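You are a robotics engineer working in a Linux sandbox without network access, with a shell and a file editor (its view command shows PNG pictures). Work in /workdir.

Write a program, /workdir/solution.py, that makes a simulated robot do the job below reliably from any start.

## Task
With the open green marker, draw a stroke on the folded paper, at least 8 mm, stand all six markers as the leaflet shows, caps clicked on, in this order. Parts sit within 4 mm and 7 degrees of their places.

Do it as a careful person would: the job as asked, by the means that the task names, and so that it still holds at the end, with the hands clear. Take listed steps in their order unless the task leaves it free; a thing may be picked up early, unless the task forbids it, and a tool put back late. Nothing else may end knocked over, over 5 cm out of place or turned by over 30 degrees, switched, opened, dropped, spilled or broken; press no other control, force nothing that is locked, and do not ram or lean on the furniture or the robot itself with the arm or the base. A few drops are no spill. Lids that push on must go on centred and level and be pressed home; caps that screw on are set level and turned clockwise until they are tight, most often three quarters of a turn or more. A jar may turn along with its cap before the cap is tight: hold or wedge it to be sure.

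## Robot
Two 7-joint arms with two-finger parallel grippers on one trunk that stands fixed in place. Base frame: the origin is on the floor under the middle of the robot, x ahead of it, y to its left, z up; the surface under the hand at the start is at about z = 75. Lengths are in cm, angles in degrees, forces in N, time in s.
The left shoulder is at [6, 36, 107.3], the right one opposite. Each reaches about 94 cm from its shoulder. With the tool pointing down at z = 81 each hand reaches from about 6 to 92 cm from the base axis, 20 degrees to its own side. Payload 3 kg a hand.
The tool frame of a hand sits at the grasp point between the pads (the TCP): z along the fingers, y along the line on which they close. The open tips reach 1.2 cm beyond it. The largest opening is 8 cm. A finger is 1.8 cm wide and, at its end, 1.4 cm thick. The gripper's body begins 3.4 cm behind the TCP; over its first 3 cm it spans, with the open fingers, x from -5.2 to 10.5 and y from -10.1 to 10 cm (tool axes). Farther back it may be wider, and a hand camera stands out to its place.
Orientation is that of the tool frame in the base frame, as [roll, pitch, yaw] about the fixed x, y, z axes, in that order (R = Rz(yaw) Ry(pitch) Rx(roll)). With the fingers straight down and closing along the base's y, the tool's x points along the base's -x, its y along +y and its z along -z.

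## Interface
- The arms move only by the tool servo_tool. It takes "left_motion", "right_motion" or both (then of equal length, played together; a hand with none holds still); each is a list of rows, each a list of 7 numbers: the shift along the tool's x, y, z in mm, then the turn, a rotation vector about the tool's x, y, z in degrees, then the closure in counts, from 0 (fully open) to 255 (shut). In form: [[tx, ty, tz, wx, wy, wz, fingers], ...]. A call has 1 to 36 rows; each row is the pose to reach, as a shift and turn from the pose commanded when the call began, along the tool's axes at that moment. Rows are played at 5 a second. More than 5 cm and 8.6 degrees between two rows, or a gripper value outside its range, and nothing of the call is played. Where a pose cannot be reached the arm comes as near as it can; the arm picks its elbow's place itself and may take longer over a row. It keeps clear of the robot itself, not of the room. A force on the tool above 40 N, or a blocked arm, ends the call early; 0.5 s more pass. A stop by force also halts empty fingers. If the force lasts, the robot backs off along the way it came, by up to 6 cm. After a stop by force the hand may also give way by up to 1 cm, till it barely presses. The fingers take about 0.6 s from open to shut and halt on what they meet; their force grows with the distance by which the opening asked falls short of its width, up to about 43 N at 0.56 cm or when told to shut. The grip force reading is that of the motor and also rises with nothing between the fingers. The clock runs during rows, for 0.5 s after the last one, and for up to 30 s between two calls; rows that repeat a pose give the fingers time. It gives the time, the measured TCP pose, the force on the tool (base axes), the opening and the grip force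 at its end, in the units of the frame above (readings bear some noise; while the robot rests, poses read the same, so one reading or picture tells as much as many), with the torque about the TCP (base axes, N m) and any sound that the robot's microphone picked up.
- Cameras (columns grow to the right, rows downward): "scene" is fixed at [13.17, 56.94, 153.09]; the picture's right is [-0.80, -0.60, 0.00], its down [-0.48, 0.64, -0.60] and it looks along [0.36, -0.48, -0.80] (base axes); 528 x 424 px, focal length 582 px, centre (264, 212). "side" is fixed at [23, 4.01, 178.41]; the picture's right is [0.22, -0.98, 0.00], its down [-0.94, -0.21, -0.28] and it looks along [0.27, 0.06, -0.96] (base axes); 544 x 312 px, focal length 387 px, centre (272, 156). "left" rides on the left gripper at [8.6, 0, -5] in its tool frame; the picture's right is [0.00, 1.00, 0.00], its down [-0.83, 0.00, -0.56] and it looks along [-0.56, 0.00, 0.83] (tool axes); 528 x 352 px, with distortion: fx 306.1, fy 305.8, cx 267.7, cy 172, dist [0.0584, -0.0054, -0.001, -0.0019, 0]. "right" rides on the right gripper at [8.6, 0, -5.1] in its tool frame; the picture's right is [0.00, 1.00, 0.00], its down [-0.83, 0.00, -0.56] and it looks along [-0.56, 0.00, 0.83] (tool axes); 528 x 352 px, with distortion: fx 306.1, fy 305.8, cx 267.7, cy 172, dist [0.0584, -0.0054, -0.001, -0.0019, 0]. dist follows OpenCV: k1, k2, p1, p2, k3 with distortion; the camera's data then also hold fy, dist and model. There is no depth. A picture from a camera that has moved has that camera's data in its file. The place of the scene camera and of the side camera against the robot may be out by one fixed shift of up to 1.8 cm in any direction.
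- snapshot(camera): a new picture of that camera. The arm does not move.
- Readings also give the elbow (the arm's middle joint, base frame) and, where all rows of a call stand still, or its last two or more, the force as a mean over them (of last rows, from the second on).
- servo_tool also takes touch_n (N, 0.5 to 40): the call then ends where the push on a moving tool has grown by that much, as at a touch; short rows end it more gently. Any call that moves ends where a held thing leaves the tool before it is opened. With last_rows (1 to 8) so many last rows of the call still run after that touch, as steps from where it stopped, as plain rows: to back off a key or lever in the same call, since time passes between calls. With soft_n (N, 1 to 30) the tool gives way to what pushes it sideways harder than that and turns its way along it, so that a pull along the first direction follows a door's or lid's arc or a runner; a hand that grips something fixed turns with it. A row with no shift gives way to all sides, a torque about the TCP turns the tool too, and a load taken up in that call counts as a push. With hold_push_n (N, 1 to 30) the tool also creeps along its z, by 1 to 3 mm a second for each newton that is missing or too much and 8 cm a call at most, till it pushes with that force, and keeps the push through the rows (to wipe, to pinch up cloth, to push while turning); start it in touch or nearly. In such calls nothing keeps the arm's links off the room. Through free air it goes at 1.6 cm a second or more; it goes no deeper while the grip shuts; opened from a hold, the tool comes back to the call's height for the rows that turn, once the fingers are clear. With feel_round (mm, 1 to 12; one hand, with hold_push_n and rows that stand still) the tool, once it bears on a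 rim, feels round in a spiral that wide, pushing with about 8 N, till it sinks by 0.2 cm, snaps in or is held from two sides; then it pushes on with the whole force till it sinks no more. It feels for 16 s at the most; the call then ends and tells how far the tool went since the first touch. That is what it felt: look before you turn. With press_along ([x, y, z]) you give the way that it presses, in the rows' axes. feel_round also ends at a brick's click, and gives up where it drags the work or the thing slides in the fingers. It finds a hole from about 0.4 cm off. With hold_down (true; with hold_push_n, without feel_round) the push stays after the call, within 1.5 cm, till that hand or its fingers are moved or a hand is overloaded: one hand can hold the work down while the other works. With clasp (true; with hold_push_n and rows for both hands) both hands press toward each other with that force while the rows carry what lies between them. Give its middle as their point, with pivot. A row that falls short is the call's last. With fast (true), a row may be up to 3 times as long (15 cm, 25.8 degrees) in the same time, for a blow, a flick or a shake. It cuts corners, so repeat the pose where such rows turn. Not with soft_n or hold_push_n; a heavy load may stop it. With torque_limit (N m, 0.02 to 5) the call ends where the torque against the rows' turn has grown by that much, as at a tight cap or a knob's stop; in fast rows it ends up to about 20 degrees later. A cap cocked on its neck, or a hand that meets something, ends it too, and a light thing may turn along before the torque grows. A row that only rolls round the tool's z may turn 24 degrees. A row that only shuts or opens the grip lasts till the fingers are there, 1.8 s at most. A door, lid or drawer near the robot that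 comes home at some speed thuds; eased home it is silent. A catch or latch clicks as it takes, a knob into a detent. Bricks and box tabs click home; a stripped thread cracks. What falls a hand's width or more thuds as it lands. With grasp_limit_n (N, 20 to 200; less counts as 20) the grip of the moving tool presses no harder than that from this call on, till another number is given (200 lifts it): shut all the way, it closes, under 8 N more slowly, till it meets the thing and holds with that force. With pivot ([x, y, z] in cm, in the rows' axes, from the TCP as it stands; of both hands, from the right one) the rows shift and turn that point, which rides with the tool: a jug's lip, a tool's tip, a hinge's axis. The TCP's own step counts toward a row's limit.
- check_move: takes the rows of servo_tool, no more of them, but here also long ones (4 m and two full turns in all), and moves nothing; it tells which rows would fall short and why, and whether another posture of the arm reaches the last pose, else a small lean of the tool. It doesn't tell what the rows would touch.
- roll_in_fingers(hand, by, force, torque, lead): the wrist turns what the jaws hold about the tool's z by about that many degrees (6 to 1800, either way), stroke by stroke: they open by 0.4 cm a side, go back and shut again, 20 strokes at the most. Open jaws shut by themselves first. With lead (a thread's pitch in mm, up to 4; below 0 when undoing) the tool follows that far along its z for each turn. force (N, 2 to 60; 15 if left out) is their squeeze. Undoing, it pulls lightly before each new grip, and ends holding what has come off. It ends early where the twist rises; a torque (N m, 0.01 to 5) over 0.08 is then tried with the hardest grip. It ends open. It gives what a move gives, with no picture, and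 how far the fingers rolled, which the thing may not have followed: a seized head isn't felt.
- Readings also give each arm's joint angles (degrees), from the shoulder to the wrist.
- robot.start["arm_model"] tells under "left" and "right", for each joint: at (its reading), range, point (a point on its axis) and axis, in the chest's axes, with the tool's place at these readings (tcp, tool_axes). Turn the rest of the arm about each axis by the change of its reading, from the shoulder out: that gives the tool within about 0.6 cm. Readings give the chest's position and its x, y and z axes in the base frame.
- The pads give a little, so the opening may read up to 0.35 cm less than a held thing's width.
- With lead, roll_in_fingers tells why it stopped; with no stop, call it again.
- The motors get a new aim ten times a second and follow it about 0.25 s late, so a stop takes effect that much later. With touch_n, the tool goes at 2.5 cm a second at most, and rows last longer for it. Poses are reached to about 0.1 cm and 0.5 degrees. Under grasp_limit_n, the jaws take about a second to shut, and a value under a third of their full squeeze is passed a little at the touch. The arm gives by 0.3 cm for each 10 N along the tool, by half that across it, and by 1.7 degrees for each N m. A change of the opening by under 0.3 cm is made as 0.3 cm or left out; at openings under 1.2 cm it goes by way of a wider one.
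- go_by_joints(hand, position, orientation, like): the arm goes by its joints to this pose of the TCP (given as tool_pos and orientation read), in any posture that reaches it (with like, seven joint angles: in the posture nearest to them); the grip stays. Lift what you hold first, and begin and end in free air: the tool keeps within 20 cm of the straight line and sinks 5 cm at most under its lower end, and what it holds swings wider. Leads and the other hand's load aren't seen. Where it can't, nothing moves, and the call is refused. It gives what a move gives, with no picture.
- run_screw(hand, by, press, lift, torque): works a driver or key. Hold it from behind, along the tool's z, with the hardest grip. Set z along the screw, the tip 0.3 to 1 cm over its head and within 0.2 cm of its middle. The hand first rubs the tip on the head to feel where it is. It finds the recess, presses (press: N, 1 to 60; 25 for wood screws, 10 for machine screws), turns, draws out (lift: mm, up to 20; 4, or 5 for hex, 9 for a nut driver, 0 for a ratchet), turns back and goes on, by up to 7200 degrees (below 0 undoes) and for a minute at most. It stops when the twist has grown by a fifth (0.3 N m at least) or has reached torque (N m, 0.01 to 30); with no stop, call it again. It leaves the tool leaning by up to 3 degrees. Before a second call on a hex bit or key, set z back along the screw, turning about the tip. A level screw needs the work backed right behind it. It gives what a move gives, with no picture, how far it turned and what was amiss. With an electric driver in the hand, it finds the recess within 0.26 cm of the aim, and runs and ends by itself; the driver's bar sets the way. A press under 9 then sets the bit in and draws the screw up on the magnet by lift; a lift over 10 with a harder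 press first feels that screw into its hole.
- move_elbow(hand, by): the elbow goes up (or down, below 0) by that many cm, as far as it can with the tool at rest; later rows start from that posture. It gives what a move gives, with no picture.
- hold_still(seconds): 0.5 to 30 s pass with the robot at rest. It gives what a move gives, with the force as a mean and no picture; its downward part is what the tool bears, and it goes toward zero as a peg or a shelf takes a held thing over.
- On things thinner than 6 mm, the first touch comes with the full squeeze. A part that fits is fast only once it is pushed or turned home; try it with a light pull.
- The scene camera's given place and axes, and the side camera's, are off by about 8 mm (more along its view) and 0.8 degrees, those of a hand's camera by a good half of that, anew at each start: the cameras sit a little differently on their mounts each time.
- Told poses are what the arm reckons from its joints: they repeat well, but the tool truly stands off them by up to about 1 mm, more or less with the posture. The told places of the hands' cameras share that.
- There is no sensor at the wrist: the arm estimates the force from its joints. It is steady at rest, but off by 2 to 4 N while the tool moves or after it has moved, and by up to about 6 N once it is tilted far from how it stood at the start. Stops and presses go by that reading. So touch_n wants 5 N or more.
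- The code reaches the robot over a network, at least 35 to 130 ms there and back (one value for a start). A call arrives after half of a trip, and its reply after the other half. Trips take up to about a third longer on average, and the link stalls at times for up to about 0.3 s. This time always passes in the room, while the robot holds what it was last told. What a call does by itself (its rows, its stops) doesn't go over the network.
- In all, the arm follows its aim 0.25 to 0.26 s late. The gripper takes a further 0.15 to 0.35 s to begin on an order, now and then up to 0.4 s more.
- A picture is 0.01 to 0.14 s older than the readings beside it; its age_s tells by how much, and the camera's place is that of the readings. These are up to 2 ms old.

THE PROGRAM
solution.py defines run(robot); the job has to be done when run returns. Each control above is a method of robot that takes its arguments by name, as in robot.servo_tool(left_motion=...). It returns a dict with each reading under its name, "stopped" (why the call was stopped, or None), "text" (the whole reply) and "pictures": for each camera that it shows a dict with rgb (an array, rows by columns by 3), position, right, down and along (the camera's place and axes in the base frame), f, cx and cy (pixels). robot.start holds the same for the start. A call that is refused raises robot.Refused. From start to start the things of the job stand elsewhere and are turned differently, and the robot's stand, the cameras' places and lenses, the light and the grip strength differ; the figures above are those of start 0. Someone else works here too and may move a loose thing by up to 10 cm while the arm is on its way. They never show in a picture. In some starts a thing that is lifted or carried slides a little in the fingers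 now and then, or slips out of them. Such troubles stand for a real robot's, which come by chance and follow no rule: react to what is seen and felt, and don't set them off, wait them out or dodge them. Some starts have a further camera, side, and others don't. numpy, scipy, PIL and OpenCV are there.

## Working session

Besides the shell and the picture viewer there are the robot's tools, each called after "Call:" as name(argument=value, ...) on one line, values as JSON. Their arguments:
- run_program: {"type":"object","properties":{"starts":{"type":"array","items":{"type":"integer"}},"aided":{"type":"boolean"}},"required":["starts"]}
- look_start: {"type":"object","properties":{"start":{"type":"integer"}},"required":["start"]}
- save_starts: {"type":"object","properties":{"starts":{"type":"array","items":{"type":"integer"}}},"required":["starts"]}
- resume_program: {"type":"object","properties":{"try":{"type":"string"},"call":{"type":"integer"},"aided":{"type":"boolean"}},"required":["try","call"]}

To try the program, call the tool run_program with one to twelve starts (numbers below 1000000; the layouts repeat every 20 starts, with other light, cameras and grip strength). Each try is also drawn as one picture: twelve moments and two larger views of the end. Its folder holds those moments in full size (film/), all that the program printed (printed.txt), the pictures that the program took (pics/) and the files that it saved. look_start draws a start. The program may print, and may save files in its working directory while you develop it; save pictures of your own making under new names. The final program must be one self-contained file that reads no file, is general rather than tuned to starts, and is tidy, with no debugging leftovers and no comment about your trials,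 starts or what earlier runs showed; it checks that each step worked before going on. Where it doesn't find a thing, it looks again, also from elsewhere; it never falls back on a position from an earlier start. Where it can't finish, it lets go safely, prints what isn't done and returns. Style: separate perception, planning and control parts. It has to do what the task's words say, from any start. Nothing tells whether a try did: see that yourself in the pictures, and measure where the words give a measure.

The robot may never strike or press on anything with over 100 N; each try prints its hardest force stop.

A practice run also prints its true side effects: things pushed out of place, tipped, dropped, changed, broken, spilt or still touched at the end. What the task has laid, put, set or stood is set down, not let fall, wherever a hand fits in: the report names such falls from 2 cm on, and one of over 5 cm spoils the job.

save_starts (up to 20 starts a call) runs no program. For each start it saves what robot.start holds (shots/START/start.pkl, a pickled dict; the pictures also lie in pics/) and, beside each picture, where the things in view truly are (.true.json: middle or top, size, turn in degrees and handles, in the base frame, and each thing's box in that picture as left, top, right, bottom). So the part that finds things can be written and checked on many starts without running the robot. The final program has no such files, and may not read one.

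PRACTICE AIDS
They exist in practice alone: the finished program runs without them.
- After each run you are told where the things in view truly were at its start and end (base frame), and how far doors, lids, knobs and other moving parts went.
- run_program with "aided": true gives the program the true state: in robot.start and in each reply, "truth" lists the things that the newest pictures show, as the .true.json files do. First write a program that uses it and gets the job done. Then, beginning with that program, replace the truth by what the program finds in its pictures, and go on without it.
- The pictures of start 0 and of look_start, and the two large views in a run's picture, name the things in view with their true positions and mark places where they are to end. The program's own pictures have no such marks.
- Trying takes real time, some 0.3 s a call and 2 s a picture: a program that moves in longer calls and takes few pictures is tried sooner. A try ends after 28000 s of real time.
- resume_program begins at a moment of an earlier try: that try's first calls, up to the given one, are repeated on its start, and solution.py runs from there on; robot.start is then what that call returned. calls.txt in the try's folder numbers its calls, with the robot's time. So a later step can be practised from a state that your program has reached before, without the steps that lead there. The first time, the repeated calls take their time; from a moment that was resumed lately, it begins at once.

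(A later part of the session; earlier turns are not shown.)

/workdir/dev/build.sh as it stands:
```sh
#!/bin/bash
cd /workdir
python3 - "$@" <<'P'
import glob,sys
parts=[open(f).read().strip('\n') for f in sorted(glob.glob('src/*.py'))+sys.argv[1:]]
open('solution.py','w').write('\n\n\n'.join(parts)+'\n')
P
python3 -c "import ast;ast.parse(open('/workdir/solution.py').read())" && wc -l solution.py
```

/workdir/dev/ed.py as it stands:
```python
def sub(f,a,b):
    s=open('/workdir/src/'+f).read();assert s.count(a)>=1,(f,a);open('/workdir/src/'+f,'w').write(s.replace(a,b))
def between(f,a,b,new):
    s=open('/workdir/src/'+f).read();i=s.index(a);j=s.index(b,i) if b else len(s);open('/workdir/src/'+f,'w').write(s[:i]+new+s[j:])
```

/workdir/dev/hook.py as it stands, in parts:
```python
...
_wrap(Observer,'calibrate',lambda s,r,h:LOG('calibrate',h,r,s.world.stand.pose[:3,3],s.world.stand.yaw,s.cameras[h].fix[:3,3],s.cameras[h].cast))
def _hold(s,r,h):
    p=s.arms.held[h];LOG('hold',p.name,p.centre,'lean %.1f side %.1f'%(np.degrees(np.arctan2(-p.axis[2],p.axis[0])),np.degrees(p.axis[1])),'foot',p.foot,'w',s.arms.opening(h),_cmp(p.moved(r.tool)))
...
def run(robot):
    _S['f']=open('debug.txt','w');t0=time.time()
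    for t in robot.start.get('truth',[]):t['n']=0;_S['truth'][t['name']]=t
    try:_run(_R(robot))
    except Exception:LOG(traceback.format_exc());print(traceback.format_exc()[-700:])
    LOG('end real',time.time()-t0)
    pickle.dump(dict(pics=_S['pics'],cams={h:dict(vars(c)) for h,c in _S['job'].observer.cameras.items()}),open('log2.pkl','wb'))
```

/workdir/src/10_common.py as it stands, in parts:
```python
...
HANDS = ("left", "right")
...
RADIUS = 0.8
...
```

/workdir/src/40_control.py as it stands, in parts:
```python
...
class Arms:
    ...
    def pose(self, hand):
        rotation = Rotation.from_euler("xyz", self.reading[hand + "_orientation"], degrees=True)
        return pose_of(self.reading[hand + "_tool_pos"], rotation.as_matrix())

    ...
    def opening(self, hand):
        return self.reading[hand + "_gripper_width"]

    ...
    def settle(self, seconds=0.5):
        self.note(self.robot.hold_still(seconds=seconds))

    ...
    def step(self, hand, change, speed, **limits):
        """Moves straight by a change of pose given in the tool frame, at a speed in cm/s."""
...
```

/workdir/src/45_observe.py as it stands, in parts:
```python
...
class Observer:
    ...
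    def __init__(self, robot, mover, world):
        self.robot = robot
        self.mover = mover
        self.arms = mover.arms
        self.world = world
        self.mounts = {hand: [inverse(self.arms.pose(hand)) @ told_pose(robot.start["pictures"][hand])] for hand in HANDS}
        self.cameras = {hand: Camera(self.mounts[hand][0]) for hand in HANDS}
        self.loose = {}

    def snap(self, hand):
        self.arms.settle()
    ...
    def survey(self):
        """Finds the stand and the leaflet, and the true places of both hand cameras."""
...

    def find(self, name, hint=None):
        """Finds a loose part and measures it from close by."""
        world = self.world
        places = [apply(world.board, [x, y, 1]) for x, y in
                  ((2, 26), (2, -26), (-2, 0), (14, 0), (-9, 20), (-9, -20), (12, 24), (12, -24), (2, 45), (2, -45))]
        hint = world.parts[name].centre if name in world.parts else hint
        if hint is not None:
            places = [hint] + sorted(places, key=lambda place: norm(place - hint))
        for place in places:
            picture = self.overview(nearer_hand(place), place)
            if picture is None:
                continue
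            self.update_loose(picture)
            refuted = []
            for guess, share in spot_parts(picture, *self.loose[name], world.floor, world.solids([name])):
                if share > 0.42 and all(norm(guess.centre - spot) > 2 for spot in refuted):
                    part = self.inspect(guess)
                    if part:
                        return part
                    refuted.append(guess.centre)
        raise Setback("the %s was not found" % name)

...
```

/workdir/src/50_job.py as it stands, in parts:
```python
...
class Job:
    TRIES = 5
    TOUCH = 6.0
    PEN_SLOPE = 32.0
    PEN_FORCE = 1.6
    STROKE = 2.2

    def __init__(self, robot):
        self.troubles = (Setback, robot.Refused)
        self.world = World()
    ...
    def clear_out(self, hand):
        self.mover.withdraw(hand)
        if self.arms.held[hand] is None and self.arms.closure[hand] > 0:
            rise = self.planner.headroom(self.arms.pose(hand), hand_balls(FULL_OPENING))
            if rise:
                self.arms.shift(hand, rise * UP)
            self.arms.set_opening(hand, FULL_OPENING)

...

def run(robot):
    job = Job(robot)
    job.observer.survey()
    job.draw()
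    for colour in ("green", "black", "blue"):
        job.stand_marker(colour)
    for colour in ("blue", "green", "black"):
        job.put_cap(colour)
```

Call:
run_program(starts=[0,1], aided=true)

```text
start 0: the program ran to its end; ended at 166 s after 118 calls; force stops 0; side effects: tm green is still touched; picture: runs/007_start0/film.png
truly, at the start (base frame, cm): open green marker middle [42.4, 22.0, 77.5], turned -90.0 degrees; folded paper middle [42.0, 1.1, 76.0], its own corners [[35.7, 4.7, 75.9], [35.7, -2.4, 76.1], [48.1, -2.7, 76.1], [48.1, 5.0, 75.9]], 40% lying open; open black marker middle [42.4, 27.5, 77.5], turned -90.0 degrees; open blue marker middle [42.4, -31.0, 77.5], turned -90.0 degrees; open red marker middle [42.4, -25.5, 77.5], turned -90.0 degrees; open orange marker middle [42.4, 33.0, 77.5], turned -90.0 degrees; capped purple marker middle [42.7, -20.0, 77.5], turned -90.0 degrees; loose black cap middle [59.3, -20.7, 76.7], turned 59.0 degrees; loose blue cap middle [60.9, 27.9, 76.7], turned 30.0 degrees; loose red cap middle [59.3, 22.3, 76.7], turned -40.0 degrees; loose green cap middle [57.0, -25.5, 77.6], turned -90.0 degrees; loose orange cap middle [59.2, -28.6, 76.7], turned 79.0 degrees; marker stand middle [58.0, 1.0, 78.0], turned -90.0 degrees; trying board middle [49.0, 1.0, 76.3], turned -90.0 degrees
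truly, at the end (base frame, cm): open green marker middle [44.6, -1.2, 89.4], turned -90.0 degrees; folded paper middle [42.0, 1.1, 76.0], its own corners [[35.7, 4.7, 75.9], [35.8, -2.4, 76.1], [48.2, -2.7, 76.1], [48.1, 4.9, 75.9]], 40% lying open; open black marker middle [42.4, 27.5, 77.5], turned -90.0 degrees; open blue marker middle [42.4, -31.0, 77.5], turned -90.0 degrees; open red marker middle [42.4, -25.5, 77.5], turned -90.0 degrees; open orange marker middle [42.4, 33.0, 77.5], turned -90.0 degrees; capped purple marker middle [42.7, -20.0, 77.5], turned -90.0 degrees; loose black cap middle [59.3, -20.7, 76.7], turned 59.0 degrees; loose blue cap middle [60.9, 27.9, 76.7], turned 30.0 degrees; loose red cap middle [59.3, 22.3, 76.7], turned -40.0 degrees; loose green cap middle [57.0, -25.5, 77.6], turned -90.0 degrees; loose orange cap middle [59.2, -28.6, 76.7], turned 79.0 degrees; trying board middle [49.0, 1.0, 76.3], turned -90.0 degrees; marker stand middle [58.0, 1.0, 78.0], turned -90.0 degrees; marker stand leaflet middle [84.1, 10.4, 88.3], turned -94.0 degrees
  File "solution.py", line 1826, in g
    try:r=f(self,*a,**k)
          ~^^^^^^^^^^^^^
  File "solution.py", line 1740, in stand_marker
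    picture = self.bring(hand)
  File "solution.py", line 1826, in g
    try:r=f(self,*a,**k)
          ~^^^^^^^^^^^^^
  File "solution.py", line 1721, in bring
    return self.observer.measure_hold(hand)
           ~~~~~~~~~~~~~~~~~~~~~~~~~~^^^^^^
  File "solution.py", line 1583, in measure_hold
    return self.check_hold(hand, (0.1, 0.1, 0.05))
           ~~~~~~~~~~~~~~~^^^^^^^^^^^^^^^^^^^^^^^^
  File "solution.py", line 1830, in g
    if after:after(self,r,*a)
             ~~~~~^^^^^^^^^^^
TypeError: _hold() takes 3 positional arguments but 4 were given

start 1: the program ran to its end; ended at 157 s after 111 calls; force stops 0; side effects: tm green is still touched; picture: runs/007_start1/film.png
truly, at the start (base frame, cm): open green marker middle [42.4, 12.0, 77.5], turned -90.0 degrees; folded paper middle [42.0, -8.9, 76.0], its own corners [[35.7, -5.3, 75.9], [35.7, -12.4, 76.1], [48.1, -12.7, 76.1], [48.1, -5.0, 75.9]], 40% lying open; open black marker middle [42.4, 17.5, 77.5], turned -90.0 degrees; open blue marker middle [42.4, -41.0, 77.5], turned -90.0 degrees; open red marker middle [42.4, -35.5, 77.5], turned -90.0 degrees; open orange marker middle [42.4, 23.0, 77.5], turned -90.0 degrees; capped purple marker middle [42.7, -30.0, 77.5], turned -90.0 degrees; loose black cap middle [47.9, -27.1, 76.7], turned -78.0 degrees; loose blue cap middle [56.7, 24.1, 76.7], turned -30.0 degrees; loose red cap middle [59.7, 11.8, 76.7], turned -18.0 degrees; loose green cap middle [55.2, -32.1, 76.7], turned -4.0 degrees; loose orange cap middle [57.7, -43.5, 76.7], turned -15.0 degrees; marker stand leaflet middle [79.6, -2.1, 88.3], turned -93.0 degrees; marker stand middle [58.0, -9.0, 78.0], turned -90.0 degrees; trying board middle [49.0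, -9.0, 76.3], turned -90.0 degrees; small whiteboard middle [68.5, 45.0, 75.4], turned -87.0 degrees
truly, at the end (base frame, cm): open green marker middle [44.7, -11.3, 89.3], turned -90.0 degrees; folded paper middle [42.0, -8.9, 76.0], its own corners [[35.7, -5.3, 75.9], [35.7, -12.4, 76.1], [48.1, -12.7, 76.1], [48.1, -5.0, 75.9]], 40% lying open; open black marker middle [42.4, 17.5, 77.5], turned -90.0 degrees; open blue marker middle [42.4, -41.0, 77.5], turned -90.0 degrees; open red marker middle [42.4, -35.5, 77.5], turned -90.0 degrees; open orange marker middle [42.4, 23.0, 77.5], turned -90.0 degrees; capped purple marker middle [42.7, -30.0, 77.5], turned -90.0 degrees; loose black cap middle [47.9, -27.1, 76.7], turned -78.0 degrees; loose blue cap middle [56.7, 24.1, 76.7], turned -30.0 degrees; loose red cap middle [59.7, 11.8, 76.7], turned -18.0 degrees; loose green cap middle [55.2, -32.1, 76.7], turned -4.0 degrees; loose orange cap middle [57.7, -43.5, 76.7], turned -15.0 degrees; trying board middle [49.0, -9.0, 76.3], turned -90.0 degrees; marker stand middle [58.0, -9.0, 78.0], turned -90.0 degrees; marker stand leaflet middle [79.6, -2.1, 88.3], turned -93.0 degrees
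  File "solution.py", line 1826, in g
    try:r=f(self,*a,**k)
          ~^^^^^^^^^^^^^
  File "solution.py", line 1740, in stand_marker
    picture = self.bring(hand)
  File "solution.py", line 1826, in g
    try:r=f(self,*a,**k)
          ~^^^^^^^^^^^^^
  File "solution.py", line 1721, in bring
    return self.observer.measure_hold(hand)
           ~~~~~~~~~~~~~~~~~~~~~~~~~~^^^^^^
  File "solution.py", line 1583, in measure_hold
    return self.check_hold(hand, (0.1, 0.1, 0.05))
           ~~~~~~~~~~~~~~~^^^^^^^^^^^^^^^^^^^^^^^^
  File "solution.py", line 1830, in g
    if after:after(self,r,*a)
             ~~~~~^^^^^^^^^^^
TypeError: _hold() takes 3 positional arguments but 4 were given
```

```bash
cd /workdir && sed -i 's/def _hold(s,r,h):/def _hold(s,r,h,*a):/; s/print(traceback.format_exc()\[-700:\])/print(traceback.format_exc()[-250:])/' dev/hook.py && cat > /tmp/e.py <<'E'
import sys;sys.path.insert(0,'/workdir/dev')
from ed import *
sub('45_observe.py','''    def find(self, name, hint=None):''','''    def find(self, name):''')
sub('45_observe.py','if name in world.parts else hint','if name in world.parts else self.lost.get(name)')
sub('45_observe.py','''        self.loose = {}
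''','''        self.loose = {}
        self.lost = {}
''')
between('50_job.py','\n\ndef run(robot)',None,'''
    def attempt(self, step, *what):
        for _ in range(self.TRIES):
            try:
                step(*what)
                return True
            except self.troubles as trouble:
                print("Once more, as", trouble)
                self.recover()
        return False

    def recover(self):
        arms = self.arms
        arms.settle(1.0)
        for hand in HANDS:
            if arms.held[hand] is not None and arms.opening(hand) < 1.0:
                self.observer.lost[arms.held[hand].name] = np.array([*arms.pose(hand)[:2, 3], self.world.floor + RADIUS])
                arms.held[hand] = None
            self.clear_out(hand)


def run(robot):
    job = Job(robot)
    job.observer.survey()
    job.attempt(job.draw)
    for colour in ("green", "black", "blue"):
        job.attempt(job.stand_marker, colour)
    for colour in ("blue", "green", "black"):
        job.attempt(job.put_cap, colour)
''')
sub('50_job.py','TRIES = 5','TRIES = 3')
E
python3 /tmp/e.py; dev/build.sh dev/hook.py; python3 -c "import solution"; grep -hE 'stroke |side|SETB|REFU| hold' runs/007*/debug.txt | cut -c1-200
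```

```text
1884 solution.py
  89  121.7 p25 hold green marker [-0.58  0.02  0.04] lean 4.7 side -0.1 foot [-7.46  0.03  0.6 ] w 1.46 err [-0.02  0.03 -0.02] tilt 90.2/90 yaw 0/0.0
  94  128.1 p26 hold green marker [-0.41  0.03  0.04] lean 6.9 side -0.1 foot [-7.26  0.04  0.87] w 1.46 err [ 0.15  0.01 -0.1 ] tilt 119.6/122 yaw -0/0.0
 110  152.4 p27 hold green marker [-0.44  0.03  0.03] lean 6.6 side -0.1 foot [-7.3   0.04  0.82] w 1.46 err [ 0.09  0.01 -0.11] tilt 122.2/124 yaw 0/0.0
 110  152.4 p27 stroke 2.12
 116  164.8 p28 side <green marker [-0.6  -0.03 -0.08] [0.997, 0.006, -0.083]>
  85  116.1 p25 hold green marker [-0.66  0.01  0.08] lean 6.0 side -0.2 foot [-7.53  0.04  0.8 ] w 1.48 err [-0.01 -0.03 -0.02] tilt 89.1/90 yaw 0/0.0
  90  122.2 p26 hold green marker [-0.6   0.01  0.06] lean 5.9 side -0.1 foot [-7.47  0.01  0.78] w 1.48 err [ 0.12  0.01 -0.03] tilt 121.8/123 yaw -0/0.0
 103  143.1 p27 hold green marker [-0.59 -0.01  0.04] lean 6.0 side 0.0 foot [-7.46 -0.02  0.76] w 1.48 err [0.02 0.08 0.01] tilt 122.3/123 yaw 0/0.0
 103  143.1 p27 stroke 0.00
 109  155.2 p28 side <green marker [-0.74 -0.04 -0.08] [0.996, 0.003, -0.087]>
```

Call:
run_program(starts=[0,1], aided=true)

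```text
start 0: the program ran to its end; ended at 642 s after 445 calls; force stops 0; side effects: none; picture: runs/008_start0/film.png
truly, at the start (base frame, cm): open green marker middle [42.4, 22.0, 77.5], turned -90.0 degrees; folded paper middle [42.0, 1.1, 76.0], its own corners [[35.7, 4.7, 75.9], [35.7, -2.4, 76.1], [48.1, -2.7, 76.1], [48.1, 5.0, 75.9]], 40% lying open; open black marker middle [42.4, 27.5, 77.5], turned -90.0 degrees; open blue marker middle [42.4, -31.0, 77.5], turned -90.0 degrees; open red marker middle [42.4, -25.5, 77.5], turned -90.0 degrees; open orange marker middle [42.4, 33.0, 77.5], turned -90.0 degrees; capped purple marker middle [42.7, -20.0, 77.5], turned -90.0 degrees; loose black cap middle [59.3, -20.7, 76.7], turned 59.0 degrees; loose blue cap middle [60.9, 27.9, 76.7], turned 30.0 degrees; loose red cap middle [59.3, 22.3, 76.7], turned -40.0 degrees; loose green cap middle [57.0, -25.5, 77.6], turned -90.0 degrees; loose orange cap middle [59.2, -28.6, 76.7], turned 79.0 degrees; marker stand middle [58.0, 1.0, 78.0], turned -90.0 degrees; trying board middle [49.0, 1.0, 76.3], turned -90.0 degrees
truly, at the end (base frame, cm): open green marker middle [58.7, -1.2, 84.0], turned -91.0 degrees; folded paper middle [42.1, 1.0, 76.0], its own corners [[35.7, 4.6, 75.9], [35.8, -2.5, 76.1], [48.2, -2.8, 76.1], [48.1, 4.9, 75.9]], 40% lying open; open black marker middle [58.6, 12.3, 84.0], turned -90.0 degrees; open blue marker middle [58.7, 7.7, 84.0], turned -90.0 degrees; open red marker middle [42.4, -25.5, 77.5], turned -90.0 degrees; open orange marker middle [42.4, 33.0, 77.5], turned -90.0 degrees; capped purple marker middle [42.9, -20.0, 77.5], turned -90.0 degrees; loose black cap middle [68.2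, 17.7, 75.8], turned -43.0 degrees; loose blue cap middle [58.7, 7.7, 89.9], turned 165.0 degrees; loose red cap middle [59.3, 22.4, 76.7], turned -40.0 degrees; loose green cap middle [58.7, -1.2, 89.9], turned -30.0 degrees; loose orange cap middle [59.2, -28.6, 76.7], turned 79.0 degrees; marker stand middle [58.0, 1.0, 78.0], turned -90.0 degrees; trying board middle [49.0, 1.0, 76.3], turned -90.0 degrees; marker stand leaflet middle [84.1, 10.4, 88.3], turned -94.0 degrees; small whiteboard middle [68.5, 55.0, 75.4], turned -87.0 degrees

start 1: the program ran to its end; ended at 776 s after 496 calls; force stops 0; side effects: none; picture: runs/008_start1/film.png
truly, at the start (base frame, cm): open green marker middle [42.4, 12.0, 77.5], turned -90.0 degrees; folded paper middle [42.0, -8.9, 76.0], its own corners [[35.7, -5.3, 75.9], [35.7, -12.4, 76.1], [48.1, -12.7, 76.1], [48.1, -5.0, 75.9]], 40% lying open; open black marker middle [42.4, 17.5, 77.5], turned -90.0 degrees; open blue marker middle [42.4, -41.0, 77.5], turned -90.0 degrees; open red marker middle [42.4, -35.5, 77.5], turned -90.0 degrees; open orange marker middle [42.4, 23.0, 77.5], turned -90.0 degrees; capped purple marker middle [42.7, -30.0, 77.5], turned -90.0 degrees; loose black cap middle [47.9, -27.1, 76.7], turned -78.0 degrees; loose blue cap middle [56.7, 24.1, 76.7], turned -30.0 degrees; loose red cap middle [59.7, 11.8, 76.7], turned -18.0 degrees; loose green cap middle [55.2, -32.1, 76.7], turned -4.0 degrees; loose orange cap middle [57.7, -43.5, 76.7], turned -15.0 degrees; marker stand leaflet middle [79.6, -2.1, 88.3], turned -93.0 degrees; marker stand middle [58.0, -9.0, 78.0], turned -90.0 degrees; trying board middle [49.0, -9.0, 76.3], turned -90.0 degrees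; small whiteboard middle [68.5, 45.0, 75.4], turned -87.0 degrees
truly, at the end (base frame, cm): open green marker middle [58.7, -11.2, 84.0], turned -90.0 degrees; folded paper middle [42.0, -8.9, 76.0], its own corners [[35.6, -5.3, 75.9], [35.7, -12.5, 76.1], [48.1, -12.7, 76.1], [48.0, -5.1, 75.9]], 39% lying open; open black marker middle [58.7, 2.3, 84.0], turned -90.0 degrees; open blue marker middle [58.7, -2.3, 84.0], turned -90.0 degrees; open red marker middle [42.4, -35.5, 77.5], turned -90.0 degrees; open orange marker middle [42.4, 23.0, 77.5], turned -90.0 degrees; capped purple marker middle [42.8, -30.0, 77.5], turned -90.0 degrees; loose black cap middle [58.7, 2.3, 89.9], turned 159.0 degrees; loose blue cap middle [58.7, -2.3, 89.9], turned 168.0 degrees; loose red cap middle [59.7, 11.8, 76.7], turned -19.0 degrees; loose green cap middle [58.7, -11.2, 89.9], turned -172.0 degrees; loose orange cap middle [57.7, -43.5, 76.7], turned -15.0 degrees; marker stand middle [58.0, -9.0, 78.0], turned -90.0 degrees; trying board middle [49.0, -9.0, 76.3], turned -90.0 degrees; marker stand leaflet middle [79.6, -2.1, 88.3], turned -93.0 degrees; small whiteboard middle [68.5, 45.0, 75.4], turned -87.0 degrees
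Once more, as there is no room to grip the black cap
```

```bash
cd /workdir; sed -n '/put_cap blue/,$p' runs/008_start0/debug.txt | awk '/ on \[/{ if (++k%1==0 && $0 ~ /\] \[.* ([0-9]|[1-9][0-9])\.[0-9 ]\] /) print; next} {print}' | cut -c1-210 | grep -v hollowness | head -120
```

```text
 228  335.5 p53 > put_cap blue
 228  335.5 p53 > find blue cap
 236  347.5 p55     fit_loose 0.75
 244  360.2 p57 inspect <blue cap [60.82 27.85 76.61] [-0.484, 0.875, 0.003]> -> <blue cap [60.89 27.87 76.71] [0.482, -0.876, -0.006]> err [-0.01 -0.03  0.01] tilt 90.4/90 yaw -61/120.0
 244  360.2 p57 > take <blue cap [60.89 27.87 76.71] [0.482, -0.876, -0.006]> left G(<blue cap [-0.04  0.    0.61] [0.996, -0.0, -0.087]> open 3.3 cost 0.4)
 249  367.9 p58 pre blue cap [ 0.04 -0.03  0.03] 0.81
 254  375.6 p58 gripped <blue cap [-0.02  0.    0.66] [0.996, 0.0, -0.088]> 1.52
 257  378.6 p59     fit_held 0.88
 257  378.6 p59 hold blue cap [ 0.03 -0.01  0.65] lean 4.8 side -0.1 foot [-1.67 -0.01  0.79] w 1.52 err [ 0.03 -0.03  0.  ] tilt 90.6/90 yaw -61/120.0
 257  378.6 p59 > bring left
 263  389.8 p60     fit_held 1.00
 263  389.8 p60 side <blue cap [ 0.07 -0.01  0.62] [0.995, 0.0, -0.103]>
 265  391.1 p61     fit_held 0.89
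 265  391.1 p61 hold blue cap [ 0.13 -0.01  0.57] lean 5.9 side -0.1 foot [-1.57 -0.    0.74] w 1.52 err [-0.05  0.04  0.08] tilt 0.5/0 yaw -151/255.0
 265  391.1 p61 hollow 1.00
 265  391.1 p61     fit_standing 1.00
 265  391.1 p61 standing <blue marker [58.55  7.75 83.99] [-0.0, 0.003, 1.0]> [-0.01  0.04 10.79] 1.00
 269  396.7 p62     fit_held 0.71
 269  396.7 p62 hold blue cap [ 0.14 -0.01  0.56] lean 6.3 side -0.1 foot [-1.55 -0.    0.74] w 1.52 err [-0.06 -0.01  0.15] tilt 0.3/0 yaw 178/255.0
 283  417.9 p62 on [ 0.02 -0.02  0.24] [4.2 0.5 0.7] None 0
 284  419.3 p62 on [ 0.06 -0.04  0.22] [4.  0.2 2.8] None 0
 285  420.7 p62 on [ 0.07 -0.12  0.19] [ 4.4 -0.1  8.1] None 0
 286  422.0 p62 on [ 0.12 -0.1   0.18] [ 4.  -0.1 10.6] None 0
 287  423.5 p62   .. servo_tool None heard: snap
 287  423.5 p62 on [ 0.05 -0.02  0.09] [ 4.  -0.1 11.8] None 0
 288  424.8 p62 on [ 0.1  -0.07  0.09] [ 3.1  0.6 13.8] None 0
 289  426.2 p62 on [ 0.08 -0.09  0.11] [ 3.1  0.9 16. ] None 0
 290  427.6 p62 on [ 0.12 -0.08  0.1 ] [ 2.1  1.  18.8] None 0
 291  428.9 p62 on [ 0.14 -0.07  0.09] [ 1.5  0.4 23.5] None 0
 292  430.3 p62 on [ 0.15 -0.14  0.1 ] [ 1.3  0.8 25.3] None 0
 294  431.4 p63     fit_held 0.70
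 294  431.4 p63 hold blue cap [ 0.15 -0.    0.55] lean 6.4 side 0.0 foot [-1.54 -0.    0.74] w 1.52 err [-0.14  0.03  0.08] tilt 1.3/0 yaw -173/255.0
 300  440.7 p64 > put_cap green
 300  440.7 p64 > find green cap
 308  452.7 p66     fit_loose 0.96
 311  456.0 p67 inspect <green cap [ 56.95 -25.49  77.63] [-0.029, -0.001, 1.0]> -> <green cap [ 56.94 -25.52  77.53] [0.007, -0.001, 1.0]> err [-0.06 -0.02 -0.07] tilt 0.4/0 yaw -10/0.0
 311  456.0 p67 > take <green cap [ 56.94 -25.52  77.53] [0.007, -0.001, 1.0]> right G(<green cap [ 0.  -0.   0.6] [-0.007, 0.002, -1.0]> open 3.3 cost 0.0)
 315  460.7 p68 pre green cap [ 0.01 -0.06  0.02] 0.96
 321  469.6 p68 gripped <green cap [-0.06 -0.    0.59] [-0.011, -0.0, -1.0]> 1.67
 324  472.6 p69     fit_held 0.92
 324  472.6 p69 hold green cap [-0.01 -0.02  0.41] lean 95.5 side 0.2 foot [ 0.15 -0.03  2.1 ] w 1.67 err [-0.07 -0.02  0.06] tilt 5.4/0 yaw -23/0.0
 324  472.6 p69 > bring right
 328  479.3 p70     fit_held 1.00
 328  479.3 p70 side <green cap [-0.07 -0.02  0.53] [-0.028, 0.0, -1.0]>
 330  480.5 p71     fit_held 0.95
 330  480.5 p71 hold green cap [-0.03 -0.01  0.46] lean 91.6 side 0.2 foot [ 0.02 -0.02  2.16] w 1.67 err [-0.08 -0.03  0.05] tilt 3.7/5 yaw -157/60.0
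 330  480.5 p71 hollow 0.00
 330  480.5 p71     fit_standing 0.60
 330  480.5 p71 standing <green marker [58.55 -1.25 83.97] [-0.001, 0.003, 1.0]> [-0.    0.03 10.77] 0.60
 336  489.6 p72     fit_held 0.95
 336  489.6 p72 hold green cap [-0.   -0.02  0.42] lean 94.1 side 0.2 foot [ 0.12 -0.02  2.11] w 1.67 err [-0.1  -0.07  0.08] tilt 2.7/1 yaw 37/60.0
 339  492.1 p73     fit_held 0.95
 339  492.1 p73 hold green cap [-0.   -0.02  0.42] lean 94.0 side 0.2 foot [ 0.12 -0.02  2.11] w 1.67 err [-0.06 -0.02  0.07] tilt 0.1/4 yaw 53/60.0
 341  496.7 p73 on [0.02 0.05 1.48] [ 0.4 -0.6  0.6] None 0
 342  498.1 p73 on [0.04 0.04 1.39] [ 0.4 -0.5  0.3] None 0
 343  499.5 p73 on [0.04 0.03 1.18] [ 1.2 -1.   0.1] None 0
 344  500.9 p73 on [0.05 0.04 1.08] [ 0.6 -1.3  0.3] None 0
 345  502.2 p73 on [0.03 0.03 0.97] [ 0.6 -1.2  0.9] None 0
 347  505.0 p73 on [-0.05  0.01  0.74] [-0.1 -0.9  0.4] None 0
 348  506.4 p73 on [-0.07 -0.03  0.65] [-0.4 -0.1  0.8] None 0
 349  507.7 p73 on [-0.05 -0.01  0.52] [-0.6 -0.8  0.3] None 0
 350  509.1 p73 on [-0.03 -0.01  0.42] [ 0.4 -1.3  0.4] None 0
 351  510.6 p73 on [-0.04 -0.01  0.28] [0.1 0.2 1. ] None 0
 352  512.0 p73 on [-0.05 -0.02  0.26] [-0.1  0.1  2.6] None 0
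 353  513.4 p73 on [-0.04 -0.02  0.24] [-0.2 -0.1  4.4] None 0
 354  514.9 p73 on [-0.01  0.01  0.23] [-0.1 -0.6  6.4] None 0
 355  516.3 p73 on [0.07 0.06 0.23] [ 0.2 -1.5  7.5] None 0
 356  517.7 p73 on [0.05 0.06 0.21] [ 0.2 -1.5  9.2] None 0
 357  519.1 p73 on [0.08 0.1  0.19] [-0.1 -1.1 11.4] None 0
 358  520.4 p73 on [0.1  0.12 0.18] [-0.5 -1.4 12.9] None 0
 359  521.8 p73 on [0.08 0.13 0.13] [-0.5 -1.  16.6] None 0
 360  523.2 p73 on [0.09 0.13 0.12] [-0.4 -1.  18.1] None 0
 361  524.5 p73   .. servo_tool None heard: snap
 361  524.5 p73 on [0.01 0.04 0.06] [-1.  -2.9 19.9] None 0
 362  525.9 p73 on [0.03 0.06 0.06] [-1.4 -3.1 21. ] None 0
 364  527.0 p74     fit_held 0.87
 364  527.0 p74 hold green cap [ 0.07 -0.03  1.7 ] lean 91.0 side 0.3 foot [ 0.1  -0.04  3.4 ] w 1.67 err [ 0.01 -0.05 -1.26] tilt 3.0/2 yaw -155/60.0
 370  536.0 p75 > put_cap black
 370  536.0 p75 > find black cap
 377  544.1 p77     fit_loose 0.83
 384  558.2 p79 inspect <black cap [ 59.26 -20.68  76.72] [-0.865, 0.502, 0.002]> -> <black cap [ 59.21 -20.67  76.74] [-0.867, 0.499, 0.017]> err [-0.09  0.03  0.04] tilt 89.0/90 yaw 150/149.0
 384  558.2 p79 > take <black cap [ 59.21 -20.67  76.74] [-0.867, 0.499, 0.017]> right G(<black cap [-0.06  0.    0.57] [0.996, -0.0, -0.087]> open 3.3 cost 0.4)
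 388  563.4 p80 pre black cap [-0.06  0.01  0.02] 0.85
 391  568.7 p80 gripped <black cap [-0.08 -0.    0.58] [0.996, -0.0, -0.089]> 1.52
 394  571.7 p81     fit_held 0.76
 394  571.7 p81 hold black cap [-0.25 -0.03  0.57] lean -5.8 side -0.0 foot [-1.94 -0.03  0.4 ] w 1.52 err [ 0.03 -0.09  0.08] tilt 99.9/90 yaw 150/149.0
 394  571.7 p81 > bring right
 400  582.5 p82     fit_held 1.00
 400  582.5 p82 side <black cap [-0.16 -0.01  0.62] [0.997, -0.0, -0.082]>
 402  583.8 p83     fit_held 0.90
 402  583.8 p83 hold black cap [ 0.02 -0.03  0.51] lean 4.7 side -0.0 foot [-1.68 -0.03  0.65] w 1.52 err [-0.14 -0.07  0.11] tilt 10.2/10 yaw 180/-75.0
 402  583.8 p83 hollow 0.72
 402  583.8 p83     fit_standing 0.25
 402  583.8 p83 standing <black marker [59.5  12.37 83.97] [0.128, 0.021, 0.992]> [ 1.81  0.29 10.71] 0.25
 408  592.1 p84     fit_held 0.85
 408  592.1 p84 hold black cap [ 0.51 -0.01  0.48] lean 20.8 side 0.0 foot [-1.08 -0.01  1.08] w 1.52 err [0.03 0.02 0.67] tilt 9.0/7 yaw 171/-75.0
 414  598.6 p85     fit_held 0.45
 414  598.6 p85 hold black cap [ 0.51 -0.03  0.47] lean 21.4 side -0.1 foot [-1.07 -0.02  1.09] w 1.52 err [0.19 0.02 0.66] tilt 6.7/23 yaw 11/-75.0
 416  603.2 p85 on [0.19 0.06 1.5 ] [-0.3  2.   3.5] None 0
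 417  604.6 p85 on [0.19 0.05 1.43] [-0.6  1.6  4. ] None 0
 418  606.0 p85 on [0.14 0.03 1.26] [-1.2  1.6  3.8] None 0
 419  607.4 p85 on [0.13 0.03 1.17] [-1.3  2.3  4. ] None 0
 420  608.8 p85 on [0.14 0.03 1.08] [-1.6  2.4  4.1] None 0
 421  610.1 p85 on [0.09 0.12 0.96] [-0.8  2.8  4.7] None 0
 422  611.5 p85 on [0.   0.05 0.76] [-0.6  2.5  4. ] None 0
 423  612.9 p85 on [0.   0.05 0.66] [-0.2  2.5  3.5] None 0
 424  614.2 p85 on [0.02 0.04 0.57] [0.7 1.6 3.8] None 0
 425  615.6 p85 on [0.02 0.07 0.48] [0.3 1.9 4.2] None 0
 426  617.0 p85 on [-0.01  0.04  0.39] [0.1 1.4 3.5] None 0
 427  618.4 p85 on [-0.06 -0.    0.36] [0.  1.7 5.8] None 0
 428  619.8 p85 on [-0.05  0.02  0.36] [-0.1  1.6  7.4] None 0
 429  621.1 p85 on [-0.05  0.03  0.35] [-0.3  2.4  9.4] None 0
 430  622.5 p85 on [-0.04  0.05  0.34] [ 0.   2.2 10.9] None 0
 431  623.9 p85 on [-0.02  0.11  0.3 ] [-0.2  3.  13.8] None 0
 432  625.3 p85 on [-0.    0.13  0.3 ] [ 0.6  2.7 16.2] None 0
 433  626.6 p85 on [-0.01  0.13  0.3 ] [ 1.5  2.6 18.2] None 0
 434  628.0 p85 on [-0.03  0.12  0.29] [ 1.7  2.7 19.9] None 0
 435  629.4 p85 on [0.   0.16 0.29] [ 1.5  2.6 21.7] None 0
 436  630.8 p85 on [-0.02  0.18  0.3 ] [ 1.7  2.7 23.5] None 0
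 437  632.1 p85 on [0.01 0.2  0.29] [ 1.7  2.4 25.3] None 0
```

```bash
cd /workdir && wc -l src/*.py dev/*.py && cat src/10_common.py src/40_control.py
```

```text
   231 src/10_common.py
   280 src/20_see.py
   216 src/22_parts.py
    78 src/24_flat.py
   235 src/30_plan.py
   184 src/32_grasp.py
   139 src/40_control.py
   214 src/45_observe.py
   225 src/50_job.py
    34 dev/base.py
    61 dev/collect.py
    27 dev/cols.py
    15 dev/crops.py
     4 dev/ed.py
    17 dev/feas.py
    70 dev/hook.py
    30 dev/kin.py
    57 dev/lib.py
    14 dev/mont.py
    13 dev/ortho.py
     9 dev/t0.py
     8 dev/t1.py
    16 dev/t2.py
    21 dev/t3.py
    24 dev/t4.py
    14 dev/t5.py
    30 dev/t6.py
  2266 total
"""Draws a stroke with the green marker, stands the six markers behind their dots and caps them.

Lengths are in cm, angles in degrees, forces in N. A pose is a 4 x 4 matrix in the base frame.
The parts are: geometry and sizes, perception, planning, control, and the job itself.
"""
import itertools
import warnings
from dataclasses import dataclass, field, replace

import cv2
import numpy as np
from scipy.ndimage import gaussian_filter1d, uniform_filter1d
from scipy.optimize import least_squares
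from scipy.spatial.transform import Rotation

# ======================================================================================
# Geometry and sizes
# ======================================================================================

HANDS = ("left", "right")
SIDE = {"left": 1.0, "right": -1.0}
OTHER = {"left": "right", "right": "left"}
COLOURS = ("black", "blue", "red", "green", "orange", "purple")
UP = np.array([0.0, 0.0, 1.0])

STAND_HALF = np.array([3.5, 14.0, 2.1])
HOLE_PITCH = 4.5
HOLE_OFFSET = 0.6
HOLE_DEPTH = 3.0
DOT_OFFSET = -2.0
DOT_RADIUS = 0.7
CAP_SEAT = 11.1
BOARD_THICKNESS = 0.9
BOARD_OFFSET = -9.0
PAPER_SIZE = (12.4, 7.4)
LEAFLET_WIDTH = 42.0
LEAFLET_LEAN = 19.0
LENGTH = {"open": 13.8, "capped": 14.5, "cap": 3.4}
RADIUS = 0.8
FINGER_REACH = 1.1
FULL_OPENING = 8.0


def unit(v):
    v = np.asarray(v, float)
    return v / np.maximum(np.linalg.norm(v, axis=-1, keepdims=True), 1e-9)


def norm(v):
    return float(np.linalg.norm(v))


def angle_between(a, b):
    return float(np.degrees(np.arccos(np.clip(unit(a) @ unit(b), -1, 1))))


def heading(v):
    return float(np.degrees(np.arctan2(v[1], v[0])))


def turn(axis, degrees):
    return Rotation.from_rotvec(unit(axis) * degrees, degrees=True).as_matrix()


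def level(yaw):
    """The level unit vector with that heading."""
    return np.array([np.cos(np.radians(yaw)), np.sin(np.radians(yaw)), 0.0])


def swing(a, b):
    """The smallest rotation that takes direction a to direction b."""
    return turn(np.cross(a, b), angle_between(a, b))


def axes_along(axis):
    """A rotation whose third column is the given direction."""
    side = unit(np.cross(axis, np.eye(3)[np.argmin(np.abs(axis))]))
    return np.column_stack([side, np.cross(axis, side), axis])


def pose_of(position, rotation=None):
    pose = np.eye(4)
    pose[:3, 3] = position
    if rotation is not None:
        pose[:3, :3] = rotation
    return pose


def inverse(pose):
    return pose_of(-pose[:3, :3].T @ pose[:3, 3], pose[:3, :3].T)


def apply(pose, points):
    return np.asarray(points, float) @ pose[:3, :3].T + pose[:3, 3]


def shifted(pose, by):
    return pose_of(pose[:3, 3] + by, pose[:3, :3])


def nearer_hand(point):
    return "left" if point[1] >= 0 else "right"


def tool_rotation(yaw, tilt=0.0):
    """Fingers down with the camera looking toward yaw; tilt swings the fingers that way too."""
    return turn(UP, yaw) @ turn([0, 1, 0], -tilt) @ np.diag([-1.0, 1.0, -1.0])


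@dataclass(frozen=True, eq=False)
class Part:
    """A marker or a cap. Its axis runs from the end that goes down to the end that stays up."""
    kind: str
    colour: str
    centre: np.ndarray
    axis: np.ndarray

    @property
    def name(self):
        return self.colour + (" cap" if self.kind == "cap" else " marker")

    @property
    def length(self):
        return LENGTH[self.kind]

    @property
    def foot(self):
        return self.at(0.0)

    @property
    def top(self):
        return self.at(self.length)

    @property
    def spine(self):
        return self.at(np.linspace(0.5, self.length - 0.5, 3 + int(self.length)))

    @property
    def solid(self):
        return rod(self.at(0.5), self.at(self.length - 0.5), RADIUS)

    @property
    def lowest(self):
        rise = abs(self.axis[2])
        return self.centre[2] - rise * self.length / 2 - RADIUS * np.sqrt(max(0, 1 - rise ** 2))

    def at(self, distance):
        """The point on the axis at that distance from the foot."""
        return self.centre + np.multiply.outer(distance - self.length / 2, self.axis)

    def moved(self, pose):
        return replace(self, centre=apply(pose, self.centre), axis=pose[:3, :3] @ self.axis)


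@dataclass(frozen=True, eq=False)
class Stand:
    """The pose lies in the middle of the top face; its x points from the dots to the holes."""
    pose: np.ndarray
    order: tuple

    def spot(self, colour, offset):
        return apply(self.pose, [offset, (2.5 - self.order.index(colour)) * HOLE_PITCH, 0.0])

    def dot(self, colour):
        return self.spot(colour, DOT_OFFSET)

    def hole(self, colour):
        return self.spot(colour, HOLE_OFFSET)

    @property
    def yaw(self):
        return heading(self.pose[:3, 0])

    @property
    def floor(self):
        return self.pose[2, 3] - 2 * STAND_HALF[2]


@dataclass(frozen=True, eq=False)
class Paper:
    """The pose's x runs along the long side. `paleness` lies between that of the paper and the board."""
    pose: np.ndarray
    paleness: float


@dataclass(frozen=True, eq=False)
class Solid:
    """A box with rounded edges."""
    pose: np.ndarray
    half: np.ndarray
    radius: float = 0.0

    def distance(self, points):
        out = np.abs((points - self.pose[:3, 3]) @ self.pose[:3, :3]) - self.half
        inside = np.minimum(np.maximum(np.maximum(out[..., 0], out[..., 1]), out[..., 2]), 0)
        out = np.maximum(out, 0)
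        return np.sqrt(np.einsum("...i,...i", out, out)) + inside - self.radius


def rod(a, b, radius):
    return Solid(pose_of((a + b) / 2, axes_along(unit(b - a))), np.array([0, 0, norm(b - a) / 2]), radius)


def cradle_under(marker, floor):
    """The four cheeks between which a marker lies on its cradle."""
    frame = pose_of([*marker.foot[:2], floor], turn(UP, heading(marker.axis)))
    return [Solid(frame @ pose_of([x, y, 0.85]), np.array([0.45, 0.15, 0.85])) for x in (2.5, 9.5) for y in (-1.1, 1.1)]


@dataclass
class World:
    """What is known of the work place."""
    floor: float = 76.0
    board: np.ndarray = None
    stand: Stand = None
    leaflet: Solid = None
    paper: Paper = None
    cradles: dict = field(default_factory=dict)
    parts: dict = field(default_factory=dict)

    def solids(self, without=()):
        found = [part.solid for name, part in self.parts.items() if name not in without]
        if self.stand is not None:
            found.append(Solid(shifted(self.stand.pose, -UP * STAND_HALF[2]), STAND_HALF))
        if self.leaflet is not None:
            found.append(self.leaflet)
        return sum(self.cradles.values(), found)


class Setback(Exception):
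    """A step did not work and has to be begun again."""
# ======================================================================================
# Control
# ======================================================================================

class Arms:
    """Moves the arms and keeps their latest readings."""
    ROW_TIME = 0.2
    MOST_ROWS = 36

    def __init__(self, robot):
        self.robot = robot
        self.reading = robot.start
        self.closure = {hand: 0.0 for hand in HANDS}
        self.held = {hand: None for hand in HANDS}
        self.clicks = 0

    def pose(self, hand):
        rotation = Rotation.from_euler("xyz", self.reading[hand + "_orientation"], degrees=True)
        return pose_of(self.reading[hand + "_tool_pos"], rotation.as_matrix())

    def joints(self, hand):
        return np.array(self.reading[hand + "_joint angles"], float)

    def opening(self, hand):
        return self.reading[hand + "_gripper_width"]

    def force(self, hand):
        return np.array(self.reading[hand + "_wrist_force"], float)

    def note(self, reply):
        """Takes in a reply and tells whether the call ran to its end."""
        self.reading = {**self.reading, **reply}
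        self.clicks += "click" in reply["text"].lower()
        return reply["stopped"] is None

    def settle(self, seconds=0.5):
        self.note(self.robot.hold_still(seconds=seconds))

    def play(self, hand, steps, **limits):
        rows = [[float(v) for v in step] + [self.closure[hand]] for step in steps]
        return self.note(self.robot.servo_tool(**{hand + "_motion": rows}, **limits))

    def step(self, hand, change, speed, **limits):
        """Moves straight by a change of pose given in the tool frame, at a speed in cm/s."""
        twist = Rotation.from_matrix(change[:3, :3]).as_rotvec(degrees=True)
        count = max(1, norm(change[:3, 3]) / (speed * self.ROW_TIME), norm(twist) / 6)
        calls = int(np.ceil(count / (self.MOST_ROWS - 2)))
        rows = int(np.ceil(count / calls))
        shift = change[:3, 3] / calls
        for _ in range(calls):
            whole = np.concatenate([10 * shift, twist / calls])
            if not self.play(hand, [whole * min(k, rows) / rows for k in range(1, rows + 3)], **limits):
                return False
            shift = turn(twist, norm(twist) / calls).T @ shift
        return True

    def move(self, hand, pose, speed=10.0, **limits):
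        return self.step(hand, inverse(self.pose(hand)) @ pose, speed, **limits)

    def shift(self, hand, by, speed=10.0, **limits):
        return self.step(hand, pose_of(self.pose(hand)[:3, :3].T @ by), speed, **limits)

    def move_exactly(self, hand, pose, speed=6.0, **limits):
        for _ in range(4):
            if not self.move(hand, pose, speed, **limits):
                return False
            rest = inverse(self.pose(hand)) @ pose
            if norm(rest[:3, 3]) < 0.06 and np.degrees(Rotation.from_matrix(rest[:3, :3]).magnitude()) < 0.3:
                break
        return True

    def swing_to(self, hand, pose, joints):
        """Goes by the joints. False if the robot finds no way."""
        with warnings.catch_warnings():
            warnings.simplefilter("ignore")
            angles = Rotation.from_matrix(pose[:3, :3]).as_euler("xyz", degrees=True)
        try:
            reply = self.robot.go_by_joints(hand=hand, position=pose[:3, 3].tolist(),
                                            orientation=angles.tolist(), like=joints.tolist())
        except self.robot.Refused:
            return False
        if not self.note(reply):
            raise Setback("the arm was stopped on its way")
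        return True

    def set_opening(self, hand, opening):
        self.closure[hand] = float(np.clip(255 * (1 - opening / FULL_OPENING), 0, 255))
        self.play(hand, np.zeros((2, 6)))


class Mover:
    """Takes one hand at a time to a pose by a clear way, while the other waits aside."""
    BUMP = 10.0

    def __init__(self, arms, planner):
        self.arms = arms
        self.planner = planner
        self.parked = set()

    def go(self, hand, pose, then=()):
        """Goes to a pose in a posture that also suits the following ones. False if there is no way."""
        if self.arms.held[OTHER[hand]] is None:
            self.park(OTHER[hand])
        return self.travel(hand, [pose, *then])

    def park(self, hand):
        if hand not in self.parked and self.travel(hand, [pose_of([38, 44 * SIDE[hand], 108], tool_rotation(0))]):
            self.parked.add(hand)

    def travel(self, hand, poses):
        arms, planner = self.arms, self.planner
        way = planner.approach(hand, poses, planner.shape(hand), planner.arm_solids(OTHER[hand]))
        if way is None or planner.room(hand, way[1], planner.shape(hand))[0] < 0.4:
            return False
        _, goal, rise = way
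        self.parked.discard(hand)
        self.withdraw(hand)
        stops = planner.route(hand, goal)
        if stops is None:
            arms.shift(hand, 10 * UP)
            stops = planner.route(hand, goal)
        if stops is None or not all(arms.swing_to(hand, planner.arms[hand].forward(q)[0][0], q) for q in stops):
            return False
        if rise and not arms.move(hand, poses[0], 6.0):
            raise Setback("the arm was stopped on its way down")
        return True

    def withdraw(self, hand):
        """Brings the hand into free air: straight up, if need be after drawing it back."""
        pose, shape = self.arms.pose(hand), self.planner.shape(hand)
        for back in (0, 3, 6, 10):
            clear = pose @ pose_of([0, 0, -back])
            rise = self.planner.headroom(clear, shape)
            if rise is not None:
                if back:
                    self.arms.move(hand, clear, 5.0)
                if rise:
                    self.arms.shift(hand, rise * UP, 6.0)
                return
```

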